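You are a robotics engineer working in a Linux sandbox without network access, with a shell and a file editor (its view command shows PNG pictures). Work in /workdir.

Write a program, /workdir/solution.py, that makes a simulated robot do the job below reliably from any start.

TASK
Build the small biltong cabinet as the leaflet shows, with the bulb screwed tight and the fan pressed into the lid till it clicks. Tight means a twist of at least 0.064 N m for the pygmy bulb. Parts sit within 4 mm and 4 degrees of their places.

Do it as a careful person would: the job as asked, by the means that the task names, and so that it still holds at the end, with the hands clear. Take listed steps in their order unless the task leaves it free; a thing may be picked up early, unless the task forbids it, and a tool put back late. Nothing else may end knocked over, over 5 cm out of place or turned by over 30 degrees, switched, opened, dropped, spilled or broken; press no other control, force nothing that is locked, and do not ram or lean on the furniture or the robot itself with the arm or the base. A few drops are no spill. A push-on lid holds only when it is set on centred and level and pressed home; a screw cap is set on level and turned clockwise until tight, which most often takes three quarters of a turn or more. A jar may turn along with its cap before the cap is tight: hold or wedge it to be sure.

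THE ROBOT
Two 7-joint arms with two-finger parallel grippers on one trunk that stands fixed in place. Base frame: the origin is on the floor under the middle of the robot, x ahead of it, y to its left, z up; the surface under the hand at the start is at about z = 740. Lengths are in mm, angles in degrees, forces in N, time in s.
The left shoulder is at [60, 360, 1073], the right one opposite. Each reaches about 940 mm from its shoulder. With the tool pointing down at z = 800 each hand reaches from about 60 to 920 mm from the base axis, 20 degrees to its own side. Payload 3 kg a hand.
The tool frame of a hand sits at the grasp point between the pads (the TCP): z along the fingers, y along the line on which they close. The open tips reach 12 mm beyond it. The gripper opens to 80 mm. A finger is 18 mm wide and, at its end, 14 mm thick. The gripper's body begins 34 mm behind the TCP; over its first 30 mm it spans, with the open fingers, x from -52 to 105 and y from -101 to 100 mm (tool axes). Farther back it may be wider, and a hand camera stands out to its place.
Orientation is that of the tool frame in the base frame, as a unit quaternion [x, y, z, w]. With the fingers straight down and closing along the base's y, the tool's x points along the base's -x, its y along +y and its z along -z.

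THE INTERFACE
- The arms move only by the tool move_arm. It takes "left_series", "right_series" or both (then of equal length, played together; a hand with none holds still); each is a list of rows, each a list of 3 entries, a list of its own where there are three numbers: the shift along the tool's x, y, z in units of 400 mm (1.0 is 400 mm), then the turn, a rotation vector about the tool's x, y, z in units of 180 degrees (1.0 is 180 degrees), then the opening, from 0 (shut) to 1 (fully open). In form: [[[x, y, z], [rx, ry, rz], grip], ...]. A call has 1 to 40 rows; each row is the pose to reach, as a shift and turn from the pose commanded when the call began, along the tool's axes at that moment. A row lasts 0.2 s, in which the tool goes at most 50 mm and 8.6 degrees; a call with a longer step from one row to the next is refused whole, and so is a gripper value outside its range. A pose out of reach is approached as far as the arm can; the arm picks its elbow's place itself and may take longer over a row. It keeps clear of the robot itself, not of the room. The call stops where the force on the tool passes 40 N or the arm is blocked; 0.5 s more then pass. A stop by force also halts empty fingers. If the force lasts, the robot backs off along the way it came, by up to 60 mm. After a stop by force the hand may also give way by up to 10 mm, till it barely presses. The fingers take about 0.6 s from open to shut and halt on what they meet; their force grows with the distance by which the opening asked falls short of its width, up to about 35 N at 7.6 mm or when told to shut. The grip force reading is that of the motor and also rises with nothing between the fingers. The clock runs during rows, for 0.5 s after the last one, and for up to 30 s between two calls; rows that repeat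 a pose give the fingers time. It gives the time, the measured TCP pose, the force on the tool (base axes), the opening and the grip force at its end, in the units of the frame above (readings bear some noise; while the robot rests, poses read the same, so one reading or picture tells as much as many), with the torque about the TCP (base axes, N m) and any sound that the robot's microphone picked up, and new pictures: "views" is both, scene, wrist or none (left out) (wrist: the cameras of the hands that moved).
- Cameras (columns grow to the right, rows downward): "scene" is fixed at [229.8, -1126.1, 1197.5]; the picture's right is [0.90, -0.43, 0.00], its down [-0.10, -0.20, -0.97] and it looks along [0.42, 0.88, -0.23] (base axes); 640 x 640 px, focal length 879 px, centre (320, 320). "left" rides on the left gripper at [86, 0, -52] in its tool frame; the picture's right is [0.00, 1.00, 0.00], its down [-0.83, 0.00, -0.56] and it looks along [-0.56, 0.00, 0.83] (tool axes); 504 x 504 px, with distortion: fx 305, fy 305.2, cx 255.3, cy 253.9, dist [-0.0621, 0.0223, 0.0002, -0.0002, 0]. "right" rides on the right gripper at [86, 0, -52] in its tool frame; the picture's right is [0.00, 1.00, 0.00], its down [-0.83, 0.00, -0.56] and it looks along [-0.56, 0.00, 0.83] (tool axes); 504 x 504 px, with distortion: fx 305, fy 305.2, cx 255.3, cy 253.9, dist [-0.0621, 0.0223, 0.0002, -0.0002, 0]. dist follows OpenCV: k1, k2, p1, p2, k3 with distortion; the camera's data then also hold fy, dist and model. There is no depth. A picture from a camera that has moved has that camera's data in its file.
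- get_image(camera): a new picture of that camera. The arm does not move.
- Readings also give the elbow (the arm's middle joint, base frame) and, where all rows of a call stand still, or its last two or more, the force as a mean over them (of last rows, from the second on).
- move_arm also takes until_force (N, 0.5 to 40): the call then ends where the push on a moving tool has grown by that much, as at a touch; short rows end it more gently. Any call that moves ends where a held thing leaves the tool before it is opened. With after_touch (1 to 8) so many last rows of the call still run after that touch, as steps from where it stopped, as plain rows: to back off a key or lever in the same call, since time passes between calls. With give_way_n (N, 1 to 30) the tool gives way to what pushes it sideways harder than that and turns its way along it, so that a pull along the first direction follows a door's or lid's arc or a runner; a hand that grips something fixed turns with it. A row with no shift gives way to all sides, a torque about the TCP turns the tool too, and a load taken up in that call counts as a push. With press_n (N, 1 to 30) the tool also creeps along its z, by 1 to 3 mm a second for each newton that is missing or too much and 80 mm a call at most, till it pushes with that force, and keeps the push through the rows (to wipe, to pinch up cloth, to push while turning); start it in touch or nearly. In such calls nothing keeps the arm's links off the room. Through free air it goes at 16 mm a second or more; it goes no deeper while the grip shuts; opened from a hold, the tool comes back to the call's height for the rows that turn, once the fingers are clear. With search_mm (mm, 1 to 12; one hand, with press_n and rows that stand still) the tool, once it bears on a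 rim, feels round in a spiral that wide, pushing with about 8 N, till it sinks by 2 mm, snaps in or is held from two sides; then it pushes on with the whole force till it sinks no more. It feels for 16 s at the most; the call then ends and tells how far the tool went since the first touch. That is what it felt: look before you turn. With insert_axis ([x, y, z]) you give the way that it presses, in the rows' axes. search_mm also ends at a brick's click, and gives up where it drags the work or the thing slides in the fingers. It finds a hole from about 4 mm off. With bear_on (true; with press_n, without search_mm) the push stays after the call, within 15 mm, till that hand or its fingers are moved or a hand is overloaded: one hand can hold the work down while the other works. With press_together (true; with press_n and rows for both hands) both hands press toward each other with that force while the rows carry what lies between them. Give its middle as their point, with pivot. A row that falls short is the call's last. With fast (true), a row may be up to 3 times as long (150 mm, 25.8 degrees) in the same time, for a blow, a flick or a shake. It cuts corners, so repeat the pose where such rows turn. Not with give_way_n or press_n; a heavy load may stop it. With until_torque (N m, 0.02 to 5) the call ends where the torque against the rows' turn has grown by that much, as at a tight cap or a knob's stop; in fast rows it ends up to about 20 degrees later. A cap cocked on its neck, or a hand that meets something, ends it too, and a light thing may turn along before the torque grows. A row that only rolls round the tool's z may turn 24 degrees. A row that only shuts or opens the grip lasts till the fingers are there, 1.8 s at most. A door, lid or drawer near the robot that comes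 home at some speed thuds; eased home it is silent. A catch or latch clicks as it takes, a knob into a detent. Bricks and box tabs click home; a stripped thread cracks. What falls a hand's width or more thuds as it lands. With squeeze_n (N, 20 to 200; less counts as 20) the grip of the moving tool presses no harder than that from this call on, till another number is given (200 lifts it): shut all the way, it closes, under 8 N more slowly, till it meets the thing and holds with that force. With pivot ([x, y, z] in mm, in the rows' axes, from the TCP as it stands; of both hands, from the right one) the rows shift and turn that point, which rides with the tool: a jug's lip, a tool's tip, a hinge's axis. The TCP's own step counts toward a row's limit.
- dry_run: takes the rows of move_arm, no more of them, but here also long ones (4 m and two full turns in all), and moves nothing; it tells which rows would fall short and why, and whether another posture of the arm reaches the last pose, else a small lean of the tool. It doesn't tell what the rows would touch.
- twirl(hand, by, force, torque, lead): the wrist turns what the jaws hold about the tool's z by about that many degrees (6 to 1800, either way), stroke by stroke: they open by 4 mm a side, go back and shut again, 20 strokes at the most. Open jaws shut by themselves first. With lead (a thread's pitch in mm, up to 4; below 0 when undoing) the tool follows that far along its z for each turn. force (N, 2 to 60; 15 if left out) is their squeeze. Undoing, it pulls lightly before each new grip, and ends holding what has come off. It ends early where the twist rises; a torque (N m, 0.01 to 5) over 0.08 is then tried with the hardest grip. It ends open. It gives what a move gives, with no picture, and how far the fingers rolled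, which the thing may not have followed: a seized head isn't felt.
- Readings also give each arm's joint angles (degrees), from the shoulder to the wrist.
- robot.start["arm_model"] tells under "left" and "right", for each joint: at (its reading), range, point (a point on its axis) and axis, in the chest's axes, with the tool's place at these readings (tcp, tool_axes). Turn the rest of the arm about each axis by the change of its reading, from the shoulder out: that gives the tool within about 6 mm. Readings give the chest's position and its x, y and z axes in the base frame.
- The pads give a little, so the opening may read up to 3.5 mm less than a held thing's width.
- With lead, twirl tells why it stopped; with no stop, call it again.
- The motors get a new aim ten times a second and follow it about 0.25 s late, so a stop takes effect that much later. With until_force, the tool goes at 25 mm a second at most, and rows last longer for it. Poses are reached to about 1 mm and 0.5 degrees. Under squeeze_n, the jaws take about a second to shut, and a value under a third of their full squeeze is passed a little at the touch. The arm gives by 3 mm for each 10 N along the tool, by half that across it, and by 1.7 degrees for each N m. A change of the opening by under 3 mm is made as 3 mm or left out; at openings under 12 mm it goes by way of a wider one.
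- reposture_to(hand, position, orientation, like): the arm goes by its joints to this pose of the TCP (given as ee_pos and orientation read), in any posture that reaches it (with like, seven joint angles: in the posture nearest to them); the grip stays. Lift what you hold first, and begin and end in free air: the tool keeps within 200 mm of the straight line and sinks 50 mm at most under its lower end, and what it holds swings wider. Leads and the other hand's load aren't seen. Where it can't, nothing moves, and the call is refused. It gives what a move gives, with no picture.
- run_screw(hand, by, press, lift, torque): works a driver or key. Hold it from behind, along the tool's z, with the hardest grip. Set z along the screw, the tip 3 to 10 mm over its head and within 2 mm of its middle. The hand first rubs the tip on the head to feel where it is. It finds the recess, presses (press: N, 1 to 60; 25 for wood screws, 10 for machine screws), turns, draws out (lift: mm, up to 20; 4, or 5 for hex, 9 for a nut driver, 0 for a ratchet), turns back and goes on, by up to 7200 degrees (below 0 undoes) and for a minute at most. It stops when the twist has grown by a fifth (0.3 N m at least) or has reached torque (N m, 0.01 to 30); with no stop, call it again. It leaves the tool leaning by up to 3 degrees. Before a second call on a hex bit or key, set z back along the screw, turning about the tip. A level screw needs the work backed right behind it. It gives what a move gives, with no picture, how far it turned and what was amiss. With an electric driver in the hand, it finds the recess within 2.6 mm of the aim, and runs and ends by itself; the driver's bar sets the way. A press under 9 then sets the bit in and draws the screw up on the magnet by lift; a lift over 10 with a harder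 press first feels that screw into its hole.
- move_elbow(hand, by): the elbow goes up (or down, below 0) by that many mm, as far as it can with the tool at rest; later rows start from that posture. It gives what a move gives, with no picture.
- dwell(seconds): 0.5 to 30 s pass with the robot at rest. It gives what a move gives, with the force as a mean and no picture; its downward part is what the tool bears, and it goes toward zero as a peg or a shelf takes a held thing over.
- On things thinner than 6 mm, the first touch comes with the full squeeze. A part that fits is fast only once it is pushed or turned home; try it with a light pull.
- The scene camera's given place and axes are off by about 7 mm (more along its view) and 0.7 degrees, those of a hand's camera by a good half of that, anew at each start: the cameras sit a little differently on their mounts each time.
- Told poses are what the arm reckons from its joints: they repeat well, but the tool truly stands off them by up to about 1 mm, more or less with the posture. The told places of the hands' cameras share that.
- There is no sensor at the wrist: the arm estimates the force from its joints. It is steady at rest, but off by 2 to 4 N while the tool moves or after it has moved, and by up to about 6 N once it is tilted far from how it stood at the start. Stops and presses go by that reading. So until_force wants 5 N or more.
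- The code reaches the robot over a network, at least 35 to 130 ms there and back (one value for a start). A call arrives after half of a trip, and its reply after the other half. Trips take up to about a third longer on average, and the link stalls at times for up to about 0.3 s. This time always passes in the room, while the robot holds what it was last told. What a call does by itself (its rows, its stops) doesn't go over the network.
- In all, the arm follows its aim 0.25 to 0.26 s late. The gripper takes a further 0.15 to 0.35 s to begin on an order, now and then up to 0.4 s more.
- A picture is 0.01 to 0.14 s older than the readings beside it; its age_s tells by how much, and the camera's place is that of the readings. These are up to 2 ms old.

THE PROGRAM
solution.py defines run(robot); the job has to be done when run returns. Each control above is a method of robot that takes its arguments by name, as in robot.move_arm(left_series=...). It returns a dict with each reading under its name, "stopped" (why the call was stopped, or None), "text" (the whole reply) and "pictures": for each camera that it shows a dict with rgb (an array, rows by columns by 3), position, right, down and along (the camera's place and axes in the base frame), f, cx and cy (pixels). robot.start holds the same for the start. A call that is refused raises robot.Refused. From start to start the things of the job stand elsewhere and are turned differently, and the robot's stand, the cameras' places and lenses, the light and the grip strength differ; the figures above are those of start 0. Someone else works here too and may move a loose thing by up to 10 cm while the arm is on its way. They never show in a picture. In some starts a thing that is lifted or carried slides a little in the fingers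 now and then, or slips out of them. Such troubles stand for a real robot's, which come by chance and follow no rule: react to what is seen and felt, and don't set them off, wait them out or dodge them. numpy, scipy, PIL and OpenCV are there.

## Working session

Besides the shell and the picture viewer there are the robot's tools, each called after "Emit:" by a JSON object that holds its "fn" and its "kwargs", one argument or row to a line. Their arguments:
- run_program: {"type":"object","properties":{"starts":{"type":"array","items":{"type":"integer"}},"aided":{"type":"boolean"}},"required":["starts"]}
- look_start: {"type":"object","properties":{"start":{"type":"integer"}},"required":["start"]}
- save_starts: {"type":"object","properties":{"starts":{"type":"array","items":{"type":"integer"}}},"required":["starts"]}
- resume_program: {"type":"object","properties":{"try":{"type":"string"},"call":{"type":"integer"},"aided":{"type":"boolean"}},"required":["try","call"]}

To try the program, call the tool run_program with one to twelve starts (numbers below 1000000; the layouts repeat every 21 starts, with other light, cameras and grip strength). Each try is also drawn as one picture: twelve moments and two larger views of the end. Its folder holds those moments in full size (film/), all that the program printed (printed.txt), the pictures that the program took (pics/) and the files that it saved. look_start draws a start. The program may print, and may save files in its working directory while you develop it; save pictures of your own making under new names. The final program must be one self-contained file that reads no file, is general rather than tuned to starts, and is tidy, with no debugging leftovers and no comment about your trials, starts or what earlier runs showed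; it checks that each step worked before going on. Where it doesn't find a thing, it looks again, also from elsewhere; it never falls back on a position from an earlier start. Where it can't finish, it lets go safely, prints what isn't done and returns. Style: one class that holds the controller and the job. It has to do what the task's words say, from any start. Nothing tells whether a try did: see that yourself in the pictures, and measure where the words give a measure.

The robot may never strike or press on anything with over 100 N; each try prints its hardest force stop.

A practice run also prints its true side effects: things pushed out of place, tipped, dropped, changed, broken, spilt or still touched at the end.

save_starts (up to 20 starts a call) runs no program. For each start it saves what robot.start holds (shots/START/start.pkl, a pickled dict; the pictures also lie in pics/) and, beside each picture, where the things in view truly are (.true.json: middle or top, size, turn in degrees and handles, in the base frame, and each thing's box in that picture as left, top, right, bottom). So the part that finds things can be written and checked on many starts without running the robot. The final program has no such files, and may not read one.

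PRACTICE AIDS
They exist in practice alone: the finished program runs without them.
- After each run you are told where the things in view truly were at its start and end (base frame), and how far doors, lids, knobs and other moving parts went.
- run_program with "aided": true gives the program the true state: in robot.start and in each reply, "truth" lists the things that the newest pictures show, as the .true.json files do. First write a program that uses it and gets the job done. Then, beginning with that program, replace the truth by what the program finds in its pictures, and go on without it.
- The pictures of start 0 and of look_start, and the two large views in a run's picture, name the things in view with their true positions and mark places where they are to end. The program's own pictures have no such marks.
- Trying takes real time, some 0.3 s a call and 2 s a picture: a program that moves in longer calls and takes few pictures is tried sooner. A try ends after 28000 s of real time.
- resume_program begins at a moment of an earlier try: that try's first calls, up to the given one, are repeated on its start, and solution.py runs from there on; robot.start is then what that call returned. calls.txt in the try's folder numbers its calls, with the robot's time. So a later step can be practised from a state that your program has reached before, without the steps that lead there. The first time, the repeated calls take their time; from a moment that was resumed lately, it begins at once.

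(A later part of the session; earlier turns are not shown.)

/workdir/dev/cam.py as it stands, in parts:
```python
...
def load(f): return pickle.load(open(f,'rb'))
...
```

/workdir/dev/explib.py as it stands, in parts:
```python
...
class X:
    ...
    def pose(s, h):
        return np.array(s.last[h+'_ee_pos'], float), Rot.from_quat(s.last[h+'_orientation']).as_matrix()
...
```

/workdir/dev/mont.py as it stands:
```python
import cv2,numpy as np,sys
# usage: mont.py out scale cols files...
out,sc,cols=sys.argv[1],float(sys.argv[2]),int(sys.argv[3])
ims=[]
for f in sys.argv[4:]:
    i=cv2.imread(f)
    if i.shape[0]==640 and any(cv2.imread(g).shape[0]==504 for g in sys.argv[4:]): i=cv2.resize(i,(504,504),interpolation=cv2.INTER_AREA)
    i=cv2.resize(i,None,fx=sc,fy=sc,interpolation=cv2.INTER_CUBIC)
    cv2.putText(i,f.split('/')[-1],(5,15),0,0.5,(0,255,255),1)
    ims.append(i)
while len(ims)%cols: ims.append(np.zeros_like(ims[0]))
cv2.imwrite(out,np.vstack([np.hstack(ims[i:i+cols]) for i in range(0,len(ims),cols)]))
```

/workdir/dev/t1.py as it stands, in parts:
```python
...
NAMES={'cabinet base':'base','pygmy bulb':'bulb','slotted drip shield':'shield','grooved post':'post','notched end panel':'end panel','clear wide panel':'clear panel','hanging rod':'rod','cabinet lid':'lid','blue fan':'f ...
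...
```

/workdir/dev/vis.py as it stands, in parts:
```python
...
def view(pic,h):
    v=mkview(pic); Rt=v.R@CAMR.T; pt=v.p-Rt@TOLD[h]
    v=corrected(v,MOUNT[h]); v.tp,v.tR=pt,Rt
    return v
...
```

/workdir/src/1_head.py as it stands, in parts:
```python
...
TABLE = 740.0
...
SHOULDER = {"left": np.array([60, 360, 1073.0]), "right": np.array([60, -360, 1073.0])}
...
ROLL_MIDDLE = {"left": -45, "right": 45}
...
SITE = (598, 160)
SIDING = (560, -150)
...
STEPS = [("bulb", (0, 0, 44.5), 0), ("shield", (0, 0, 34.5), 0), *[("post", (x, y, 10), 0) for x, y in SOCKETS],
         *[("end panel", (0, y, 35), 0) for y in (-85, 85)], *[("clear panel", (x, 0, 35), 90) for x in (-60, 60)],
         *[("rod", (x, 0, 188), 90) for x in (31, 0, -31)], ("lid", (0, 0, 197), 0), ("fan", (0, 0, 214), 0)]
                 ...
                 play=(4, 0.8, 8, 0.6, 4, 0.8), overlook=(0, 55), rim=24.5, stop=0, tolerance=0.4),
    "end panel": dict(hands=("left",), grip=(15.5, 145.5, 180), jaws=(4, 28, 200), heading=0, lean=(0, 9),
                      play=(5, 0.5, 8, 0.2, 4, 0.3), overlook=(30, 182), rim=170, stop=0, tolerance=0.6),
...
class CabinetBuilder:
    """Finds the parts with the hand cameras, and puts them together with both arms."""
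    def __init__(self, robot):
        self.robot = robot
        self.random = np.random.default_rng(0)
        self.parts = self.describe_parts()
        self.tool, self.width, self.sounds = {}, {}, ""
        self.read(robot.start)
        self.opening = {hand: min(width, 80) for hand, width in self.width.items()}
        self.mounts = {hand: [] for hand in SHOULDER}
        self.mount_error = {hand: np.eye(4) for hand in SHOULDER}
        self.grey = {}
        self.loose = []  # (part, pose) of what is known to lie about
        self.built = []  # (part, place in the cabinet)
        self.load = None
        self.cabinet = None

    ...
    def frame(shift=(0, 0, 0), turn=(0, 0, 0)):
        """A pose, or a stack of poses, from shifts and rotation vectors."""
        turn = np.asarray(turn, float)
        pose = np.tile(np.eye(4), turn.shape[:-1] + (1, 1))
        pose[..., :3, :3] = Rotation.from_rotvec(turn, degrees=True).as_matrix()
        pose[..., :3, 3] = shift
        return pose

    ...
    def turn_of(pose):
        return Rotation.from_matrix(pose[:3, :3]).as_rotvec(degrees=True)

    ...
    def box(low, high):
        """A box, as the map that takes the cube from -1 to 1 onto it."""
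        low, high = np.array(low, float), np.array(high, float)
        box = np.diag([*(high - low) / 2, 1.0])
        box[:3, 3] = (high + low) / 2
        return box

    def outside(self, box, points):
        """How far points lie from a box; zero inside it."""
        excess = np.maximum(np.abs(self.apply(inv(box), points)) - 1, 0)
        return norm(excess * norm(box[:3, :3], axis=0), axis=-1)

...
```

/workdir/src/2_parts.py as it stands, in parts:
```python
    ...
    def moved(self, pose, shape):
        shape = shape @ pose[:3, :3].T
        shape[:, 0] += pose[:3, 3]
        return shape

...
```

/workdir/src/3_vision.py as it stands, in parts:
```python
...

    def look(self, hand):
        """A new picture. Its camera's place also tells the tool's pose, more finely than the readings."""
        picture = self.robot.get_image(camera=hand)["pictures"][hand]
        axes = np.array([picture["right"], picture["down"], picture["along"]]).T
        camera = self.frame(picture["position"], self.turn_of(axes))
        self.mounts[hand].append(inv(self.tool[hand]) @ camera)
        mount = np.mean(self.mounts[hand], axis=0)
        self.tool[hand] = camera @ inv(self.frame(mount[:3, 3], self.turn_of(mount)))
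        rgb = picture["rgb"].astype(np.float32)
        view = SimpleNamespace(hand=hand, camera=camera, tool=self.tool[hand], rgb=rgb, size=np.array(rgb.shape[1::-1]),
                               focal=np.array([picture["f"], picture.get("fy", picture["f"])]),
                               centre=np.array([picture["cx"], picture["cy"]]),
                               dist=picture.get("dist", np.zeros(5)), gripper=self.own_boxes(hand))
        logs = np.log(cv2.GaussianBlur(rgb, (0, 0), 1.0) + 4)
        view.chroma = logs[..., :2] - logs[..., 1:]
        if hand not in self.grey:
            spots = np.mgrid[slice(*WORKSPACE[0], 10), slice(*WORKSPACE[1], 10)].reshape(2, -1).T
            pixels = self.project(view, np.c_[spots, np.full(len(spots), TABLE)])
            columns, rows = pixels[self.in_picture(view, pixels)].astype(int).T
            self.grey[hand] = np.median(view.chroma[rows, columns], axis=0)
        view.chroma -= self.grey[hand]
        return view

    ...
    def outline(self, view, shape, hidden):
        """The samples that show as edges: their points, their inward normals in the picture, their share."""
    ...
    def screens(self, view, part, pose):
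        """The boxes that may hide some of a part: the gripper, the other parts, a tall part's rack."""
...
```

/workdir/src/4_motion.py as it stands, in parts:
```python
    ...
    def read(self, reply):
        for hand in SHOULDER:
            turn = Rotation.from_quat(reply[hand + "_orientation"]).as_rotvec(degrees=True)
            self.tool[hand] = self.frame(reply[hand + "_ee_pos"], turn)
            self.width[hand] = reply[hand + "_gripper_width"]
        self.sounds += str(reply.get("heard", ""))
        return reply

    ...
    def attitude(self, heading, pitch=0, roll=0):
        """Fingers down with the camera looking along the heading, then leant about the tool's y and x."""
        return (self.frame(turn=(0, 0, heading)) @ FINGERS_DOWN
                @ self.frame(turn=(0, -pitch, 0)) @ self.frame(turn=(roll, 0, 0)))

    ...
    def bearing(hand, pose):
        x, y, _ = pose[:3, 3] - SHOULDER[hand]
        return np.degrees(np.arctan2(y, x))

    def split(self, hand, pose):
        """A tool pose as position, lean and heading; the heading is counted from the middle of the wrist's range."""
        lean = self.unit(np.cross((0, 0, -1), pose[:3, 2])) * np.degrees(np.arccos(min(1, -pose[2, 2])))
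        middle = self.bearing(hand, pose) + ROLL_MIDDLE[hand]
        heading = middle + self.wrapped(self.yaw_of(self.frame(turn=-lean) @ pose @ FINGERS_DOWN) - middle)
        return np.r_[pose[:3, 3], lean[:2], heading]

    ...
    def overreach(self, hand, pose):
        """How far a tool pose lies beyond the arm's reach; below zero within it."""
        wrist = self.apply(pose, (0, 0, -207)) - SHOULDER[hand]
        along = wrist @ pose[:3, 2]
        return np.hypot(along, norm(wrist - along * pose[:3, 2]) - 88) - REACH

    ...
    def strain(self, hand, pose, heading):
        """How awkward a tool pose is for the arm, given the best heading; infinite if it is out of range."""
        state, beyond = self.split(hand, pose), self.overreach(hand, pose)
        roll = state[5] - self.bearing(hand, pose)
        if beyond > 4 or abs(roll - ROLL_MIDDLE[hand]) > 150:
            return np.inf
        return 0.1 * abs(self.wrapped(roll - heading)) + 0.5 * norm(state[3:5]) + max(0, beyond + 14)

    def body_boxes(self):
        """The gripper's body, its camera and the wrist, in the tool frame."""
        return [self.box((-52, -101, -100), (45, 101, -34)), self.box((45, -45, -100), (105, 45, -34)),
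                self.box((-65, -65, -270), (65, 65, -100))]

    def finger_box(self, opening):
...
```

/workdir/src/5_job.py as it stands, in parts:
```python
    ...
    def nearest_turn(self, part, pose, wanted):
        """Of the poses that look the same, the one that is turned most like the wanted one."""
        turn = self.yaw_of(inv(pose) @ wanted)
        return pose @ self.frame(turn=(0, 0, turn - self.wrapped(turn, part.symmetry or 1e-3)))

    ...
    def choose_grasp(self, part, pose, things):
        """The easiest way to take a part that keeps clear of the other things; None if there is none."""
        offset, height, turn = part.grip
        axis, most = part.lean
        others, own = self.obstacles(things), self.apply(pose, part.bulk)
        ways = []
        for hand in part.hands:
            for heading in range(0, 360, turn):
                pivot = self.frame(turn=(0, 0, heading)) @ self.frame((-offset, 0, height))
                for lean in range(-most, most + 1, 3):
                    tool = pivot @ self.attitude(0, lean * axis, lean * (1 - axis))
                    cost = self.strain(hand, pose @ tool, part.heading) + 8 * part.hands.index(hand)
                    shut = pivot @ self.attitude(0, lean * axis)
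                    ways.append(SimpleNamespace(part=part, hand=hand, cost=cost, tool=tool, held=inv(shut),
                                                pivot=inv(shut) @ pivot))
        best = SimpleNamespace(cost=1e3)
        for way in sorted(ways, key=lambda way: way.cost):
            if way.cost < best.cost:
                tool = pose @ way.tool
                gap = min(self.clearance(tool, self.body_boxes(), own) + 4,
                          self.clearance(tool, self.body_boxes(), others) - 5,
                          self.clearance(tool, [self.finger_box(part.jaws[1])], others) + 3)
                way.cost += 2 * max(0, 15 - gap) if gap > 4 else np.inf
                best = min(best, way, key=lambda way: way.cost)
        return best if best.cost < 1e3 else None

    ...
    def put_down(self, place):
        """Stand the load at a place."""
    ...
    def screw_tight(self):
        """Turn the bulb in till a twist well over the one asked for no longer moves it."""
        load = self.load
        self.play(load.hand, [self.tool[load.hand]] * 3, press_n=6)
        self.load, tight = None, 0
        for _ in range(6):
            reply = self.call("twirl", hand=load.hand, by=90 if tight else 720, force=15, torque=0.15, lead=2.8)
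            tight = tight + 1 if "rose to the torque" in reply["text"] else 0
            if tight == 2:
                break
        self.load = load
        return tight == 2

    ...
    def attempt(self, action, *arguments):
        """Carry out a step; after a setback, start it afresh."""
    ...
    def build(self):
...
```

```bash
            fast = self.clicked()
        pose, offset = self.offset_from(hand, part, seat)
        if 3 < offset < 12 and part.top > 100:
            self.press_from_above(hand, part, pose, 15)
            pose, offset = self.offset_from(hand, part, seat)
        if offset > 3.5 or not fast:
            raise RuntimeError(f"the {part.name} doesn't sit right")
        self.built.append((part, place))

    # ------------------------------------------------------------------ the job

    def clear_fan(self, outline):
        """Put the fan aside if the cabinet, as high as it is about to get, would keep the hand from it."""
        fan = self.parts["fan"]
        room = [(self.parts["frame"], self.frame((*SITE, TABLE)))]
        for part, pose in list(self.loose):
            way = part is fan and self.choose_grasp(fan, pose, room)
            if part is fan and (not way or self.outside(room[0][1] @ outline, pose[:3, 3]) < 40):
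                self.fetch(fan)
                self.loose.append((fan, self.put_down(self.frame((*SIDING, TABLE)))))

    def place_base(self):
        self.clear_fan(self.parts["base"].box)
        self.fetch(self.parts["base"])
        self.cabinet = self.put_down(self.frame((*SITE, TABLE)))
        self.cabinet = self.nearest_turn(self.parts["base"], self.cabinet, np.eye(4))
        self.built.append((self.parts["base"], np.eye(4)))

    def attempt(self, action, *arguments):
        """Carry out a step; after a setback, start it afresh."""
        for remaining in (3, 2, 1, 0):
            try:
                return action(*arguments)
            except RuntimeError as setback:
                print(f"Setback: {setback}.")
                self.free_hands()
                if not remaining:
                    raise

    def free_hands(self):
        """Put a load back where it came from, and rise."""
        if self.load:
            part, origin = self.load.part, self.load.origin
            self.loose.append((part, self.put_down(origin)))
        for hand in SHOULDER:
            self.park(hand)

    def build(self):
        try:
            self.survey([part for part in self.parts.values() if part.name in HANDLING])
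            self.attempt(self.place_base)
            for hand in SHOULDER:
                self.attempt(self.calibrate, hand)
            for name, position, turn in STEPS:
                self.attempt(self.install, self.parts[name], self.frame(position, (0, 0, turn)))
            self.free_hands()
            print("The cabinet is built.")
        except RuntimeError as setback:
            left = (["base"] + [name for name, _, _ in STEPS])[len(self.built):]
            print(f"Stopped, as {setback}. Not done: {', '.join(left)}.")


def run(robot):
    CabinetBuilder(robot).build()
E
cat > ../dev/harness.py <<'E'


# ---------------- dev harness
import pickle, time, traceback, sys
np.set_printoptions(precision=1, suppress=True, linewidth=220)
NAMES={'cabinet base':'base','pygmy bulb':'bulb','slotted drip shield':'shield','grooved post':'post','notched end panel':'end panel','clear wide panel':'clear panel','hanging rod':'rod','cabinet lid':'lid','blue fan':'fan'}
class Spy:
    def __init__(s, r): s.r=r; s.start=r.start; s.Refused=r.Refused; s.n=0; s.truth=None; s.t=0
    def __getattr__(s, k):
        def f(**kw):
            rep=getattr(s.r,k)(**kw); s.n+=1; s.t=rep.get('t',s.t)
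            if k=='get_image': s.truth=rep.get('truth'); s.pic=rep['pictures'][kw['camera']]
            else:
                h='left' if 'left_series' in kw or kw.get('hand')=='left' else 'right'
                if rep.get('heard'): print(f'   [{s.n}] HEARD',rep['heard'])
                if rep['stopped'] and 'as much as was asked' not in rep['stopped']: print(f'   [{s.n}] STOP',rep['stopped'][:200],rep[h+'_ee_pos'],rep[h+'_gripper_width'])
                if k=='twirl': print('   twirl',rep.get('fingers rolled'),rep[h+'_ee_pos'])
                s.last=rep
            return rep
        return f
class Dev(CabinetBuilder):
    nv=0; depth=0
    def look(s, hand):
        v=super().look(hand); s.nv+=1; v.id=s.nv; v.truth=s.robot.truth
        cv2.imwrite(f'v{v.id:03d}.png', v.rgb.astype(np.uint8)[:,:,::-1])
        pickle.dump(dict({k:x for k,x in vars(v).items() if k not in('rgb','chroma')},grey=s.grey[hand],mount_error=dict(s.mount_error),width=dict(s.width),loose=[(p.name,P) for p,P in s.loose],built=[(p.name,P) for p,P in s.built],cabinet=s.cabinet,load=s.load and dict(vars(s.load),part=s.load.part.name),call=s.robot.n),open(f'v{v.id:03d}.pkl','wb'))
        return v
    def vs(s, view, part, pose):
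        n={'post top':'post'}.get(part.name,part.name)
        tr=[t for t in view.truth or [] if NAMES.get(t['name'])==n]
        if not tr: return ''
        zc={'base':28.5,'lid':16,'shield':38.5}.get(n,part.box[2,3]); c=s.apply(pose,(0,0,zc))
        t=min(tr,key=lambda t:norm(c-t['centre']))
        return f"err {c-t['centre']} tilt {t['tilt']}"+(f" dyaw {s.wrapped(s.yaw_of(pose)-t['yaw'],90):.1f}" if part.symmetry else '')
    def fit(s, view, part, pose, spread, pivot=None, maps=None):
        P,q=super().fit(view,part,pose,spread,pivot,maps)
        pv=pose if pivot is None else pivot; d=inv(pv)@P@inv(pose)@pv
        pickle.dump((view.id,sys._getframe(1).f_code.co_name,part.name,pose,spread,pivot,P,q),open('fits.pkl','ab'))
        if maps is None: print(f'   v{view.id} {sys._getframe(1).f_code.co_name} {part.name} q{q:.2f} at {P[:3,3]} d {d[:3,3]} {s.turn_of(d)}',s.vs(view,part,P))
        return P,q
    def search(s, view, part, rest, count=1):
        t0=time.process_time(); F=super().search(view,part,rest,count)
        print(f'   v{view.id} search {part.name} {time.process_time()-t0:.0f}s',' '.join(f'{q:.2f}({P[0,3]:.0f},{P[1,3]:.0f})' for P,q in F)); return F
    def choose_grasp(s, part, pose, things):
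        w=super().choose_grasp(part,pose,things)
        if w: st=s.split(w.hand,pose@w.tool); print(f'   grasp {part.name} {w.hand} {st} cost {w.cost:.0f} over {s.overreach(w.hand,pose@w.tool):.0f}')
        else: print('   no grasp',part.name,pose[:3,3])
        return w
    def sink(s, seat, height, force, step=2):
        h=super().sink(seat,height,force,step)
        if step<4: print(f'   sink to {height:.1f} F{force}: {h:.1f}',(inv(seat)@s.load_pose())[:2,3],bool(s.robot.last['stopped']),s.robot.last[s.load.hand+'_ft_force'])
        return h
    def line_up(s, seat):
        n=s.robot.n; super().line_up(seat); d=inv(seat)@s.load_pose(); print(f'   lined up in {s.robot.n-n}',d[:3,3].round(2).tolist(),s.turn_of(d).round(2).tolist())
    def calibrate(s, hand):
        super().calibrate(hand); m=s.mount_error[hand]; print('   mount',hand,m[:3,3].round(2).tolist(),s.turn_of(m).round(2).tolist(),'cab',s.cabinet[:3,3],round(s.yaw_of(s.cabinet),2))
    def attempt(s, action, *a):
        print(f'== [{s.robot.n}] t={s.robot.t:.0f} real={time.time()-T0:.0f}',action.__name__,a and getattr(a[0],'name',a[0]))
        return super().attempt(action,*a)
def run(robot):
    global T0; T0=time.time()
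    try: Dev(Spy(robot)).build()
    except Exception: traceback.print_exc(file=sys.stdout)
E
cat > ../dev/mk.sh <<'E'
#!/bin/bash
cd /workdir; cat src/[1-5]_*.py > solution.py
[ "$1" = final ] || cat dev/harness.py >> solution.py
python3 -m py_compile solution.py && wc -l solution.py
E
chmod +x ../dev/mk.sh; ../dev/mk.sh
```

```text
1096 solution.py
```

```bash
cd /workdir/dev; cat > smoke.py <<'E'
from t1 import *
class Fake:
    class Refused(Exception): pass
    def __init__(s,st):
        s.start=st; s.B=None; s.n=0; s.rows=0; s.worst=-99; s.roll=0
        s.T={h:CabinetBuilder.frame(st[h+'_ee_pos'],Rotation.from_quat(st[h+'_orientation']).as_rotvec(degrees=True)) for h in SHOULDER}; s.w={h:80 for h in SHOULDER}
        s.M=np.eye(4); s.M[:3,:3]=np.array([[0,1,0],[-.829,0,-.559],[-.559,0,.829]]).T; s.M[:3,3]=(86,0,-52)
    def rep(s,**k):
        r=dict(stopped=None,text='rose to the torque',heard='snap')
        for h in SHOULDER: r.update({h+'_ee_pos':s.T[h][:3,3].tolist(),h+'_orientation':Rotation.from_matrix(s.T[h][:3,:3]).as_quat().tolist(),h+'_gripper_width':s.w[h]})
        return r
    def move_arm(s,**k):
        h='left' if 'left_series' in k else 'right'; rows=k[h+'_series']; assert 1<=len(rows)<=40; json.dumps(k); s.n+=1; s.rows+=len(rows); T0=s.T[h]
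        for d,r,g in rows:
            T=T0@s.B.frame(np.array(d)*400,np.array(r)*180); D=inv(s.T[h])@T
            assert norm(D[:3,3])<=50 and norm(s.B.turn_of(D))<=8.6,(D,h); assert 0<=g<=1
            s.T[h]=T; s.worst=max(s.worst,s.B.overreach(h,T)); s.roll=max(s.roll,abs(s.B.split(h,T)[5]-s.B.bearing(h,T)-ROLL_MIDDLE[h]))
        s.w[h]=g*80 if g>0 else s.B.cur.jaws[0]
        return s.rep()
    def twirl(s,**k): s.w[k['hand']]=41; return s.rep()
    def get_image(s,camera):
        C=s.T[camera]@s.M; p=dict(s.start['pictures'][camera],position=C[:3,3],right=C[:3,0],down=C[:3,1],along=C[:3,2]); s.pics=getattr(s,'pics',0)+1; return {'pictures':{camera:p}}
class S(CabinetBuilder):
    def fit(s,view,part,pose,spread,pivot=None,maps=None):
        n=len(s.outline(view,s.moved(pose,part.shape),s.screens(view,part,pose))[0])
        if V or n<25: print('   ',sys._getframe(1).f_code.co_name,part.name,n,s.split(view.hand,view.tool))
        return pose,1.
    def refine(s,*a): return np.zeros(12)
    def search(s,view,part,rest,count=1):
        return [(s.frame(t['centre'][:2]+[0],(0,0,t['yaw']+OFF.get(part.name,90)))@rest,1.) for t in s.truth if NAMES.get(t['name'])==part.name]
    def fetch(s,part): s.cur=part; super().fetch(part); V and print('fetch',part.name,s.split(s.load.hand,s.tool[s.load.hand]))
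    def choose_grasp(s,part,pose,things):
        w=super().choose_grasp(part,pose,things)
        if part.name in('base','shield','lid','fan') or not w: s.log.append(f"{part.name}:"+(f"{w.hand[0]}{s.split(w.hand,pose@w.tool)[5]:.0f}/{norm(s.split(w.hand,pose@w.tool)[3:5]):.0f}/c{w.cost:.0f}" if w else 'NONE'))
        return w
OFF={'rod':0,'end panel':0,'clear panel':0}
V=sys.argv[1]=='v'
for k in map(int,sys.argv[2:]):
    st=pickle.load(open(f'/workdir/shots/{k}/start.pkl','rb')); R=Fake(st); B=R.B=S(R); B.log=[]
    B.truth=json.load(open(f'/workdir/shots/{k}/pics/000_scene.true.json'))['things']
    if V: print([(t['name'],t['yaw']) for t in B.truth])
    t0=time.time(); B.build(); print(k,R.n,R.rows,R.pics,'over %.0f roll %.0f'%(R.worst,R.roll),'%.0fs'%(time.time()-t0),*B.log)
E
python3 smoke.py v 0 2>&1 | cut -c1-250
```

```text
[('cabinet base', -79.0), ('grooved post', -90.0), ('grooved post', -90.0), ('grooved post', -90.0), ('grooved post', -90.0), ('clear wide panel', -90.0), ('notched end panel', -90.0), ('clear wide panel', -90.0), ('notched end panel', -90.0), ('hang
    fetch base 197 [822.  193.  918.7   0.    0.   -9. ]
    close_in base 48 [822. 193. 797.  -0.  -0.  -9.]
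fetch base [822. 193. 837.  -0.  -0.  -9.]
    see_load base 47 [598. 160. 837.  -0.   0. -20.]
    see_cabinet base 200 [547.6  178.74 929.78   0.    -0.   -20.39]
Traceback (most recent call last):
  File "/workdir/dev/smoke.py", line 42, in <module>
    t0=time.time(); B.build(); print(k,R.n,R.rows,R.pics,'over %.0f roll %.0f'%(R.worst,R.roll),'%.0fs'%(time.time()-t0),*B.log)
                    ~~~~~~~^^
  File "<string>", line 1022, in build
  File "<string>", line 1002, in attempt
  File "<string>", line 696, in calibrate
  File "<string>", line 674, in find_cabinet
  File "<string>", line 625, in aimed
IndexError: list index out of range
```

```bash
cd /workdir/src; python3 - <<'E'
s=open('1_head.py').read()
s=s.replace('''        self.mounts = {hand: [] for hand in SHOULDER}
''','''        self.mounts = {hand: [inv(self.tool[hand]) @ self.camera_pose(robot.start["pictures"][hand])]
                       for hand in SHOULDER}
''')
open('1_head.py','w').write(s)
s=open('3_vision.py').read()
s=s.replace('''    def look(self, hand):''','''    def camera_pose(self, picture):
        axes = np.array([picture["right"], picture["down"], picture["along"]]).T
        return self.frame(picture["position"], self.turn_of(axes))

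    def look(self, hand):''')
s=s.replace('''        axes = np.array([picture["right"], picture["down"], picture["along"]]).T
        camera = self.frame(picture["position"], self.turn_of(axes))
''','''        camera = self.camera_pose(picture)
''')
open('3_vision.py','w').write(s)
E
cd ../dev; python3 - <<'E'
s=open('smoke.py').read()
s=s.replace("s.M=np.eye(4); s.M[:3,:3]=np.array([[0,1,0],[-.829,0,-.559],[-.559,0,.829]]).T; s.M[:3,3]=(86,0,-52)","s.M={h:inv(s.T[h])@CabinetBuilder.camera_pose(CabinetBuilder,st['pictures'][h]) for h in SHOULDER}").replace("@s.M;","@s.M[camera];")
s=s.replace("    if V: print([(t['name'],t['yaw']) for t in B.truth])\n","")
open('smoke.py','w').write(s)
E
python3 smoke.py v 0 2>&1 | cut -c1-250 | awk 'NR>5' | head -120 | uniq | grep -v "^    see_load post\|fetch post\|offset_from post" | head -90
```

```text
    see_cabinet base 200 [557.67 124.11 928.02   0.    -0.    44.03]
    fetch bulb 54 [670.   15.  863.4   0.    0.   60. ]
fetch bulb [670.  15. 826.   0.  -0.  60.]
    see_load bulb 78 [598.  160.  936.5   0.   -0.   40. ]
    see_cabinet base 153 [598.  160.  936.5   0.   -0.   40. ]
    offset_from bulb 57 [598.  160.  906.4   0.    0.   40. ]
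    fetch shield 67 [818.   -17.85 863.05  17.75 -38.06 205.  ]
    close_in shield 41 [867.     5.   803.    17.75 -38.06 205.  ]
fetch shield [867.     5.   843.    17.75 -38.06 205.  ]
    see_load shield 41 [598.   160.   937.5   27.   -32.17 220.  ]
    see_cabinet base 108 [598.   160.   937.5   27.   -32.17 220.  ]
    offset_from shield 62 [598.   160.   913.3   27.   -32.17 220.  ]
    see_cabinet base 96 [658.   75.  977.5   0.   -0.    0. ]
    see_cabinet base 86 [658.  245.  977.5  -0.   -0.   -0. ]
    see_cabinet base 121 [538.   75.  977.5   0.   -0.   -0. ]
    see_cabinet base 104 [538.  245.  977.5   0.   -0.    0. ]
    fetch end panel 217 [673.57 539.5  997.23   0.    -9.    90.  ]
fetch end panel [690.  539.5 933.5   0.   -9.   90. ]
    see_load end panel 90 [ 582.5   45.  1102.5    0.     0.     0. ]
    see_cabinet frame 300 [ 582.5   45.  1102.5    0.     0.     0. ]
    between_supports post top 100 [ 582.5   45.  1102.5    0.     0.     0. ]
    see_load end panel 85 [ 582.5   75.  1084.5    0.    -0.    -0. ]
    offset_from end panel 87 [ 582.5    75.   1020.52   -0.     -0.     -0.  ]
    fetch end panel 217 [733.57 539.5  997.23   0.    -9.    90.  ]
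fetch end panel [750.  539.5 933.5   0.   -9.   90. ]
    see_load end panel 90 [ 582.5  275.  1102.5    0.     0.    -0. ]
    see_cabinet frame 300 [ 582.5  275.  1102.5    0.     0.    -0. ]
    between_supports post top 100 [ 582.5  275.  1102.5    0.     0.    -0. ]
    see_load end panel 85 [ 582.5  245.  1084.5    0.    -0.     0. ]
    offset_from end panel 87 [ 582.5   245.   1020.52    0.     -0.      0.  ]
    fetch clear panel 165 [ 791.62  510.   1009.57    0.     -9.     90.  ]
fetch clear panel [810.  510.  933.5   0.   -9.   90. ]
    see_load clear panel 85 [ 508.   205.  1102.5   -0.    -0.   -90. ]
    see_cabinet frame 400 [ 508.   205.  1102.5   -0.    -0.   -90. ]
    between_supports post top 100 [ 508.   205.  1102.5   -0.    -0.   -90. ]
    see_load clear panel 80 [ 538.   205.  1084.5   -0.    -0.   -90. ]
    offset_from clear panel 77 [ 538.    205.   1033.01   -0.     -0.    -90.  ]
    fetch clear panel 165 [ 851.62  510.   1009.57    0.     -9.     90.  ]
fetch clear panel [870.  510.  933.5  -0.   -9.   90. ]
    see_load clear panel 85 [ 688.   205.  1102.5   -0.    -0.   -90. ]
    see_cabinet frame 400 [ 688.   205.  1102.5   -0.    -0.   -90. ]
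    between_supports post top 100 [ 688.   205.  1102.5   -0.    -0.   -90. ]
    see_load clear panel 80 [ 658.   205.  1084.5   -0.    -0.   -90. ]
    offset_from clear panel 77 [ 658.    205.   1033.01   -0.     -0.    -90.  ]
    fetch rod 338 [ 660.   -170.    875.09    0.      0.     90.  ]
fetch rod [ 660.  -170.   806.5    0.    -0.    90. ]
    see_load rod 102 [ 629.   140.  1050.5    0.     0.    90. ]
    see_cabinet frame 300 [ 629.   140.  1050.5    0.     0.    90. ]
    between_supports end panel 101 [ 629.   140.  1050.5    0.     0.    90. ]
    between_supports end panel 48 [ 629.   140.  1050.5    0.     0.    90. ]
    offset_from rod 311 [ 629.    140.   1034.09   -0.     -0.     90.  ]
    fetch rod 338 [ 694.   -170.    875.09   -0.      0.     90.  ]
fetch rod [ 694.  -170.   806.5   -0.     0.    90. ]
    see_load rod 102 [ 598.   140.  1050.5   -0.     0.    90. ]
    see_cabinet frame 315 [ 598.   140.  1050.5   -0.     0.    90. ]
    between_supports end panel 96 [ 598.   140.  1050.5   -0.     0.    90. ]
    between_supports end panel 16 [ 598.   140.  1050.5   -0.     0.    90. ]
    offset_from rod 311 [ 598.    140.   1034.09   -0.     -0.     90.  ]
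    fetch rod 338 [ 730.   -170.    875.09   -0.     -0.     90.  ]
fetch rod [ 730.  -170.   806.5    0.    -0.    90. ]
    see_load rod 102 [ 567.   140.  1050.5    0.    -0.    90. ]
    see_cabinet frame 286 [ 567.   140.  1050.5    0.    -0.    90. ]
    between_supports end panel 90 [ 567.   140.  1050.5    0.    -0.    90. ]
    between_supports end panel 42 [ 567.   140.  1050.5    0.    -0.    90. ]
    offset_from rod 311 [ 567.    140.   1034.09   -0.     -0.     90.  ]
    see_cabinet frame 368 [ 557.67  124.11 1098.52   -0.     -0.     44.03]
    fetch lid 239 [ 840.87 -198.29  885.12    5.44  -20.28   15.  ]
    close_in lid 158 [ 883.   -187.    771.5     5.44  -20.28   15.  ]
fetch lid [ 883.   -187.    811.5     5.44  -20.28   15.  ]
    see_load lid 157 [ 598.    160.   1003.5     7.18  -19.73   20.  ]
    offset_from lid 213 [ 598.    160.   1085.2     7.18  -19.73   20.  ]
    fetch fan 101 [746.    -2.   843.26  -0.     0.   129.  ]
    close_in fan 83 [746.  -2. 769.   0.  -0. 129.]
fetch fan [746.  -2. 809.  -0.   0. 129.]
    see_load fan 76 [ 598.  160. 1093.   -0.   -0.   40.]
    see_cabinet lid 222 [ 598.  160. 1093.   -0.   -0.   40.]
    offset_from fan 102 [ 598.    160.   1053.46   -0.     -0.     40.  ]
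The cabinet is built.
0 300 2336 73 over -0 roll 136 4s fan:r109/0/c8 base:l-9/0/c0 shield:r205/42/c27 lid:r15/21/c12 fan:r129/0/c10
```

```bash
cd /workdir/src; python3 - <<'E'
s=open('4_motion.py').read()
s=s.replace('''    def body_boxes(self):
        """The gripper's body, its camera and the wrist, in the tool frame."""
        return [self.box((-52, -101, -100), (45, 101, -34)), self.box((45, -45, -100), (105, 45, -34)),
                self.box((-65, -65, -270), (65, 65, -100))]
''','''    def body_boxes(self):
        """The room that the gripper's body, its camera and the wrist take as they come along the tool's z."""
        return [self.box((-52, -101, -280), (45, 101, -34)), self.box((45, -45, -280), (105, 45, -34)),
                self.box((-65, -65, -280), (65, 65, -100))]
''')
open('4_motion.py','w').write(s)
s=open('5_job.py').read()
s=s.replace('''                for lean in range(-most, most + 1, 3):
                    tool = pivot @ self.attitude(0, lean * axis, lean * (1 - axis))
                    cost = self.strain(hand, pose @ tool, part.heading) + 8 * part.hands.index(hand)
                    shut = pivot @ self.attitude(0, lean * axis)
''','''                for lean in np.linspace(-most, most, 2 * (most // 3) + 1):
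                    pitch, roll = lean * axis, lean * (1 - axis)
                    tool, shut = pivot @ self.attitude(0, pitch, roll), pivot @ self.attitude(0, pitch)
                    cost = self.strain(hand, pose @ tool, part.heading) + 8 * part.hands.index(hand) + 2 * abs(roll)
''')
a=s.index('    def clear_fan'); b=s.index('    def attempt')
s=s[:a]+'''    def clear_site(self):
        """Put the fan aside if it lies where the cabinet, once built, would keep the hand from it."""
        fan, site = self.parts["fan"], self.frame((*SITE, TABLE)) @ self.parts["base"].box
        if all(self.outside(site, pose[:3, 3]) < 130 for part, pose in self.loose if part is fan):
            self.fetch(fan)
            self.loose.append((fan, self.put_down(self.frame((*SIDING, TABLE)))))

    def place_base(self):
        base = self.parts["base"]
        self.fetch(base)
        self.cabinet = self.nearest_turn(base, self.put_down(self.frame((*SITE, TABLE))), np.eye(4))
        self.built.append((base, np.eye(4)))

'''+s[b:]
s=s.replace('''            self.attempt(self.place_base)
''','''            self.attempt(self.clear_site)
            self.attempt(self.place_base)
''')
open('5_job.py','w').write(s)
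s=open('1_head.py').read()
s=s.replace('lean=(0, 9)','lean=(0, 7)')
open('1_head.py','w').write(s)
E
cd ../dev; python3 smoke.py q $(seq 0 19) 2>&1 | grep -v "is built\|between_supp" | cut -c1-200
```

```text
0 318 2445 76 over 2 roll 136 4s fan:r-31/6/c34 base:l-9/0/c0 shield:r205/42/c27 lid:r15/21/c12 fan:r20/0/c0
1 319 2467 76 over 2 roll 137 4s fan:r185/0/c38 base:l-17/0/c0 shield:l-198/30/c24 lid:r16/12/c6 fan:r20/0/c0
2 320 2471 76 over 2 roll 135 4s fan:r178/18/c41 base:l-15/0/c0 shield:r205/39/c20 lid:r12/15/c8 fan:r20/0/c0
3 318 2440 76 over 2 roll 135 4s fan:r-15/6/c42 base:l-11/0/c0 shield:r205/27/c14 lid:r12/15/c8 fan:r20/0/c0
4 318 2446 76 over 2 roll 139 4s fan:r-38/9/c46 base:l-17/0/c0 shield:l-206/42/c44 lid:r13/12/c7 fan:r20/0/c0
Setback: the fan can't be reached.
Setback: the fan can't be reached.
Setback: the fan can't be reached.
Setback: the fan can't be reached.
Stopped, as the fan can't be reached. Not done: base, bulb, shield, post, post, post, post, end panel, end panel, clear panel, clear panel, rod, rod, rod, lid, fan.
5 18 122 4 over -99 roll 69 4s fan:NONE fan:NONE fan:NONE fan:NONE
6 300 2320 73 over 2 roll 138 3s base:l-17/0/c0 shield:r205/39/c21 lid:r8/12/c6 fan:r38/9/c6
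7 318 2441 76 over 2 roll 134 3s fan:r-48/0/c9 base:l-17/0/c0 shield:r202/33/c18 lid:r10/21/c11 fan:r20/0/c0
8 320 2470 76 over 2 roll 139 4s fan:r167/15/c36 base:l-10/0/c0 shield:r208/42/c29 lid:r10/15/c8 fan:r20/0/c0
Setback: the fan can't be reached.
Setback: the fan can't be reached.
Setback: the fan can't be reached.
Setback: the fan can't be reached.
Stopped, as the fan can't be reached. Not done: base, bulb, shield, post, post, post, post, end panel, end panel, clear panel, clear panel, rod, rod, rod, lid, fan.
9 18 122 4 over -99 roll 73 2s fan:NONE fan:NONE fan:NONE fan:NONE
10 318 2445 76 over 4 roll 133 4s fan:r35/6/c18 base:l-17/0/c0 shield:r202/45/c42 lid:r15/12/c6 fan:r20/0/c0
11 318 2437 76 over 2 roll 140 4s fan:r-25/6/c46 base:l-13/0/c0 shield:r210/42/c22 lid:r10/21/c12 fan:r20/0/c0
12 318 2454 76 over 2 roll 135 4s fan:r-54/15/c23 base:l-19/0/c0 shield:l-197/42/c35 lid:r15/12/c7 fan:r20/0/c0
13 320 2469 76 over 2 roll 132 4s fan:r180/15/c40 base:l-16/0/c0 shield:r202/39/c20 lid:r14/15/c8 fan:r20/0/c0
14 320 2462 76 over 2 roll 140 4s fan:r162/15/c40 base:l-12/0/c0 shield:r209/30/c15 lid:r8/15/c9 fan:r20/0/c0
15 318 2445 76 over 2 roll 143 3s fan:r-60/0/c10 base:l-19/0/c0 shield:r209/27/c14 lid:r11/12/c6 fan:r20/0/c0
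16 318 2445 76 over 2 roll 138 4s fan:r-35/18/c17 base:l-9/0/c0 shield:r207/36/c18 lid:r11/24/c14 fan:r20/0/c0
17 320 2475 76 over 2 roll 139 4s fan:r170/9/c38 base:l-16/0/c0 shield:r206/42/c25 lid:r14/9/c6 fan:r20/0/c0
18 320 2461 76 over 2 roll 136 4s fan:r167/15/c41 base:l-16/0/c0 shield:r204/21/c11 lid:r12/9/c5 fan:r20/0/c0
19 318 2442 76 over 2 roll 137 4s fan:r-21/6/c34 base:l-9/0/c0 shield:l-204/33/c25 lid:r19/12/c6 fan:r20/0/c0
```

```bash
cd /workdir/dev; python3 - <<'E'
import json
for k in range(20):
    T=json.load(open(f'/workdir/shots/{k}/pics/000_scene.true.json'))['things']
    print(k,*[(t['name'].split()[-1],[int(v) for v in t['centre'][:2]],int(t['yaw'])) for t in T if t['name'].split()[-1] in('base','fan','shield','lid')])
E
python3 mont.py /tmp/m.png 1 2 ../shots/5/pics/000_scene.png ../shots/9/pics/000_scene.png
```

```text
0 ('base', [822, 193], -79) ('shield', [867, 5], -105) ('lid', [883, -187], -95) ('fan', [746, -2], -81)
1 ('base', [742, 207], -97) ('shield', [891, 120], -118) ('lid', [848, -145], -94) ('fan', [746, 22], -65)
2 ('base', [754, 204], -95) ('shield', [854, 9], -85) ('lid', [857, -169], -88) ('fan', [772, 42], -82)
3 ('base', [787, 185], -101) ('shield', [837, 5], -95) ('lid', [854, -158], -88) ('fan', [741, 17], -95)
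4 ('base', [764, 183], -87) ('shield', [885, 15], -86) ('lid', [856, -172], -87) ('fan', [737, 28], -88)
5 ('base', [821, 187], -102) ('shield', [844, 19], -84) ('lid', [863, -152], -77) ('fan', [747, 11], -83)
6 ('base', [794, 180], -97) ('shield', [873, -29], -75) ('lid', [856, -198], -92) ('fan', [789, -23], -102)
7 ('base', [812, 190], -77) ('shield', [860, -17], -98) ('lid', [876, -179], -90) ('fan', [645, 109], -68)
8 ('base', [768, 183], -80) ('shield', [868, 5], -112) ('lid', [860, -155], -90) ('fan', [772, 9], -83)
9 ('base', [734, 173], -93) ('shield', [885, -17], -73) ('lid', [867, -204], -89) ('fan', [790, 21], -83)
10 ('base', [807, 194], -67) ('shield', [882, 6], -118) ('lid', [852, -184], -95) ('fan', [782, -12], -105)
11 ('base', [755, 180], -83) ('shield', [855, 15], -90) ('lid', [874, -147], -80) ('fan', [745, 20], -85)
12 ('base', [745, 184], -89) ('shield', [908, 104], -97) ('lid', [859, -187], -85) ('fan', [745, -5], -94)
13 ('base', [774, 182], -96) ('shield', [850, 17], -88) ('lid', [855, -148], -86) ('fan', [757, 22], -90)
14 ('base', [754, 186], -102) ('shield', [847, -9], -71) ('lid', [868, -186], -102) ('fan', [765, 16], -78)
15 ('base', [796, 172], -89) ('shield', [834, 13], -101) ('lid', [849, -161], -89) ('fan', [654, 108], -70)
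16 ('base', [811, 188], -69) ('shield', [854, -2], -73) ('lid', [889, -180], -89) ('fan', [641, 77], -55)
17 ('base', [804, 187], -106) ('shield', [877, -25], -94) ('lid', [853, -198], -96) ('fan', [753, 11], -120)
18 ('base', [794, 185], -106) ('shield', [837, -25], -106) ('lid', [846, -191], -88) ('fan', [759, 13], -103)
19 ('base', [773, 202], -99) ('shield', [867, 39], -94) ('lid', [843, -142], -91) ('fan', [735, 11], -111)
```

View /tmp/m.png

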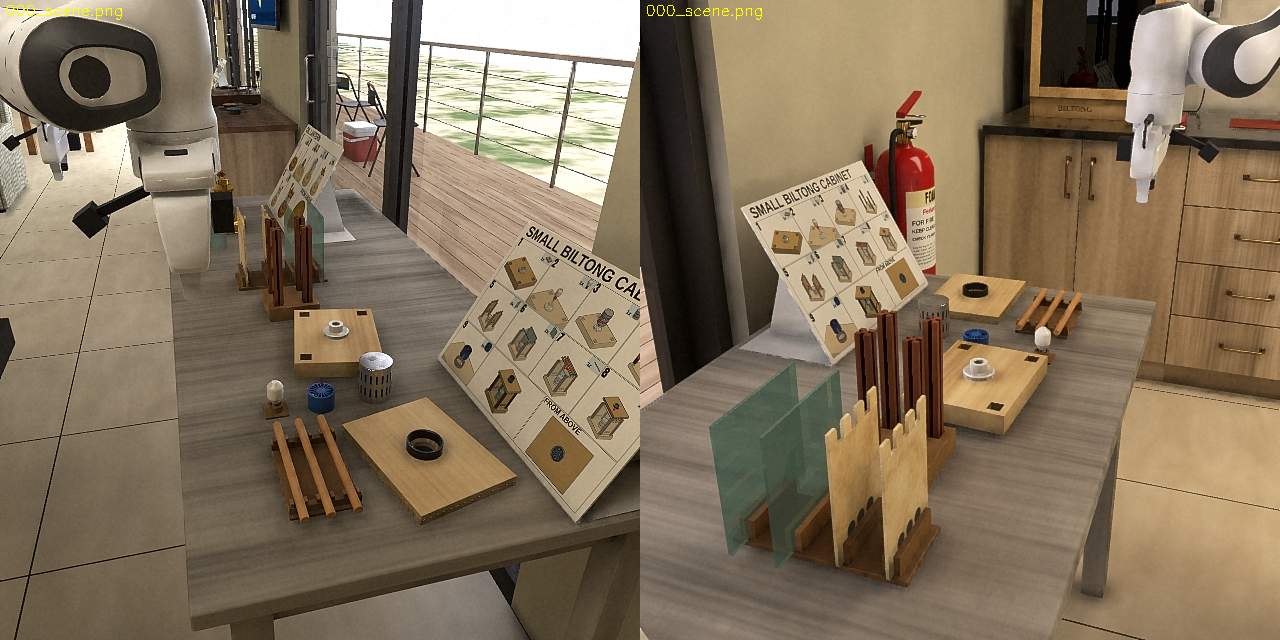

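```bash
cd /workdir/src; python3 - <<'E'
s=open('5_job.py').read()
s=s.replace('''    def clear_site(self):
        """Put the fan aside if it lies where the cabinet, once built, would keep the hand from it."""
''','''    def clear_site(self, margin):
        """Put the fan aside if it lies within so much of the cabinet's site."""
''').replace("pose[:3, 3]) < 130 for","pose[:3, 3]) < margin for")
s=s.replace('''            self.attempt(self.clear_site)
''','''            self.attempt(self.clear_site, 40)
''')
s=s.replace('''            for name, position, turn in STEPS:
''','''            for name, position, turn in STEPS:
                if name == "post":
                    self.attempt(self.clear_site, 150)  # the hand needs that much room beside the posts
''')
open('5_job.py','w').write(s)
E
cd ../dev; python3 smoke.py q $(seq 0 19) 2>&1 | grep -v "is built\|between_supp" | cut -c1-200; ./mk.sh
```

```text
0 315 2405 76 over 2 roll 136 3s base:l-9/0/c0 shield:r205/42/c27 fan:r29/0/c0 lid:r15/21/c12 fan:r20/0/c0
1 316 2438 76 over 2 roll 137 3s base:l-17/0/c0 shield:l-198/30/c24 fan:r25/3/c2 lid:r16/12/c6 fan:r20/0/c0
2 317 2406 76 over 2 roll 135 4s base:l-15/0/c0 shield:r205/39/c20 fan:r38/9/c22 lid:r12/15/c8 fan:r20/0/c0
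3 317 2410 76 over 2 roll 135 3s base:l-11/0/c0 shield:r205/27/c14 fan:r25/0/c0 lid:r12/15/c8 fan:r20/0/c0
4 319 2451 76 over 2 roll 139 3s base:l-17/0/c0 shield:l-206/42/c44 fan:r32/0/c1 lid:r13/12/c7 fan:r20/0/c0
5 317 2410 76 over 2 roll 135 3s base:l-12/0/c0 shield:r206/33/c18 fan:r27/3/c2 lid:r13/18/c9 fan:r20/0/c0
6 315 2409 76 over 2 roll 138 3s base:l-17/0/c0 shield:r205/39/c21 fan:r28/6/c8 lid:r8/12/c6 fan:r20/0/c0
7 318 2441 76 over 2 roll 134 3s fan:r-48/0/c9 base:l-17/0/c0 shield:r202/33/c18 lid:r10/21/c11 fan:r20/0/c0
8 315 2405 76 over 2 roll 139 3s base:l-10/0/c0 shield:r208/42/c29 fan:r27/6/c6 lid:r10/15/c8 fan:r20/0/c0
9 317 2412 76 over 2 roll 140 3s base:l-13/0/c0 shield:r207/42/c35 fan:r197/15/c24 lid:r11/15/c8 fan:r20/0/c0
10 315 2406 76 over 4 roll 133 3s base:l-17/0/c0 shield:r202/45/c42 fan:r25/6/c6 lid:r15/12/c6 fan:r20/0/c0
11 315 2401 76 over 2 roll 140 3s base:l-13/0/c0 shield:r210/42/c22 fan:r25/3/c2 lid:r10/21/c12 fan:r20/0/c0
12 317 2440 76 over 2 roll 135 3s base:l-19/0/c0 shield:l-197/42/c35 fan:r26/0/c0 lid:r15/12/c7 fan:r20/0/c0
13 317 2404 76 over 2 roll 132 3s base:l-16/0/c0 shield:r202/39/c20 fan:r30/6/c3 lid:r14/15/c8 fan:r20/0/c0
14 315 2394 76 over 2 roll 140 3s base:l-12/0/c0 shield:r209/30/c15 fan:r32/6/c4 lid:r8/15/c9 fan:r20/0/c0
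15 318 2445 76 over 2 roll 143 3s fan:r-60/0/c10 base:l-19/0/c0 shield:r209/27/c14 lid:r11/12/c6 fan:r20/0/c0
16 318 2445 76 over 2 roll 138 3s fan:r-35/18/c17 base:l-9/0/c0 shield:r207/36/c18 lid:r11/24/c14 fan:r20/0/c0
17 315 2407 76 over 2 roll 139 3s base:l-16/0/c0 shield:r206/42/c25 fan:r30/3/c2 lid:r14/9/c6 fan:r20/0/c0
18 317 2406 76 over 2 roll 136 3s base:l-16/0/c0 shield:r204/21/c11 fan:r27/6/c3 lid:r12/9/c5 fan:r20/0/c0
19 317 2438 76 over 2 roll 137 3s base:l-9/0/c0 shield:l-204/33/c25 fan:r9/0/c3 lid:r19/12/c6 fan:r20/0/c0
1099 solution.py
```

Emit:
{"fn": "run_program", "kwargs": {
  "starts": [0],
  "aided": true
}}

```text
start 0: the program ran to its end; ended at 1039 s after 472 calls; force stops 0; side effects: none; picture: runs/021_start0/film.png
truly, at the start (base frame, mm): cabinet base middle [822.0, 193.0, 768.0], turned -79.0 degrees; grooved post middle [738.0, 417.0, 843.0], turned -90.0 degrees; grooved post middle [738.0, 353.0, 843.0], turned -90.0 degrees; grooved post middle [802.0, 417.0, 843.0], turned -90.0 degrees; grooved post middle [802.0, 353.0, 843.0], turned -90.0 degrees; clear wide panel middle [810.0, 555.0, 832.0], turned -90.0 degrees; notched end panel middle [690.0, 555.0, 832.0], turned -90.0 degrees; clear wide panel middle [870.0, 555.0, 832.0], turned -90.0 degrees; notched end panel middle [750.0, 555.0, 832.0], turned -90.0 degrees; hanging rod middle [660.0, -150.0, 764.0], turned -90.0 degrees; hanging rod middle [694.0, -150.0, 764.0], turned -90.0 degrees; hanging rod middle [730.0, -150.0, 764.0], turned -90.0 degrees; slotted drip shield middle [867.0, 5.0, 778.0], turned -105.0 degrees; cabinet lid middle [883.0, -187.0, 756.0], turned -95.0 degrees; pygmy bulb middle [670.0, 15.0, 771.0], turned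 -90.0 degrees; blue fan middle [746.0, -2.0, 756.0], turned -81.0 degrees
truly, at the end (base frame, mm): cabinet base middle [600.0, 159.0, 768.0], turned -90.0 degrees; grooved post middle [540.0, 243.0, 848.0], turned -91.0 degrees; grooved post middle [660.0, 74.0, 847.0], turned -90.0 degrees; grooved post middle [540.0, 73.0, 848.0], turned -89.0 degrees; grooved post middle [660.0, 244.0, 847.0], turned -180.0 degrees; clear wide panel middle [540.0, 158.0, 859.0], turned 90.0 degrees; notched end panel middle [600.0, 74.0, 859.0], turned -180.0 degrees; clear wide panel middle [661.0, 159.0, 859.0], turned 90.0 degrees; notched end panel middle [601.0, 244.0, 859.0], turned -180.0 degrees; hanging rod middle [631.0, 157.0, 928.0], turned -90.0 degrees; hanging rod middle [600.0, 159.0, 928.0], turned -91.0 degrees; hanging rod middle [569.0, 159.0, 928.0], turned -90.0 degrees; slotted drip shield middle [601.0, 158.0, 813.0], turned -84.0 degrees; cabinet lid middle [883.0, -188.0, 756.0], turned -94.0 degrees; blue fan middle [560.0, -151.0, 756.0], turned -92.0 degrees; cabinet leaflet middle [1092.0, -82.0, 873.0], turned -90.0 degrees
0.7, 0.4, 1.7]
   v80 offset_from rod q0.54 at [600.1 159.2 925.8] d [ 0.2 -0.2 -1.7] [-0.  -0.6 -0.5] err [ 0.1  0.2 -2.2] tilt 9 dyaw 0.2
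== [419] t=926 real=875 install rod
   no grasp rod [676.4 566.  764.2]
Setback: the rod can't be reached.
   v81 search rod 4s 0.63(707,268) 0.53(744,505) 0.53(808,505) 0.22(773,267)
   v82 search rod 4s 0.00(718,-14) 0.00(710,154) 0.00(654,34) 0.00(670,146)
   v83 search rod 4s 0.64(731,-150) 0.63(694,262) 0.00(730,154) 0.00(590,122)
   v84 search rod 4s 0.75(730,-151) 0.00(718,278) 0.00(566,350) 0.00(590,322)
   grasp rod right [ 729.7 -171.4  766.4   -0.     0.    89.9] cost 7 over -96
   v85 fetch rod q0.71 at [ 730.3 -149.3  762.8] d [ 2.1 -0.5 -1.1] [0.  0.  0.1] err [ 0.3  0.7 -1.2] tilt 9 dyaw -0.0
   v86 see_load rod q0.64 at [ 568.9  158.6 1047.6] d [-0.2  0.1  0.6] [0.  0.2 0. ] err [-0.1  0.6 -0.4] tilt 10 dyaw 0.1
   v86 see_cabinet frame q0.64 at [599.8 159.1 739.8] d [0.1 0.4 0.3] [ 0. -0.  0.] 
   v86 between_supports end panel q0.62 at [599.4  74.  774.8] d [-0.8 -0.1 -0. ] [ 0. -0.  0.] err [-0.6  0.  -0.2] tilt 0 dyaw 0.2
   v86 between_supports end panel q0.36 at [600.5 244.4 774.8] d [1.  0.3 0. ] [-0.  0.  0.] err [-0.5  0.4 -0.2] tilt 0 dyaw 0.2
   lined up in 4 [0.31, -0.26, 29.1] [0.24, -0.0, -0.33]
   sink to 15.0 F7: 15.4 [ 0.5 -0.7] False [0.4, 1.9, 1.1]
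   sink to -5.0 F8: 0.2 [ 1.2 -0.6] True [0.1, 0.9, 0.0]
   v87 offset_from rod q0.61 at [568.6 159.2 926.4] d [ 0.3 -0.2 -1.4] [-0.  -0.5 -0.3] err [-0.4  0.2 -1.6] tilt 9 dyaw -0.4
== [455] t=1006 real=946 install lid
   v88 see_cabinet frame q0.55 at [599.5 158.5 739.9] d [-0.3 -0.6  0. ] [ 0. -0. -0.] 
   grasp lid right [ 879.6 -188.2  769.5    5.4  -20.3   14.8] cost 11 over -16
   v89 fetch lid q0.74 at [ 883.6 -187.1  740.6] d [-3.9 -1.5  2.6] [ 0.   0.  -0.2] err [ 0.6 -0.1  0.6] tilt 0 dyaw -0.4
   v90 close_in lid q0.47 at [ 881.3 -187.5  740.1] d [ 2.3  0.6 -0.5] [ 0.  -0.  -0.4] err [-1.7 -0.5  0.1] tilt 0 dyaw -0.8
   v91 see_load lid q0.12 at [599.3 157.3 971.8] d [ 0.5 -0.  -0.7] [-0.1 -0.2  0.2] err [ 0.3  0.3 -0.2] tilt 0 dyaw -0.7
   v91 see_load lid q0.16 at [593.5 155.4 969. ] d [-2.5  0.1 -3.6] [-0.   5.6 -1.1] err [-4.  -1.  -3.1] tilt 0 dyaw -2.0
Setback: the lid is askew in the fingers.
   [472] HEARD thud
   [472] STOP stopped in row 6 (right hand): the held thing left the tool; the commanded pose is now the measured one [884.2, -186.9, 828.7] 0.0
Stopped, as the lid slipped out of the fingers. Not done: lid, fan.
```

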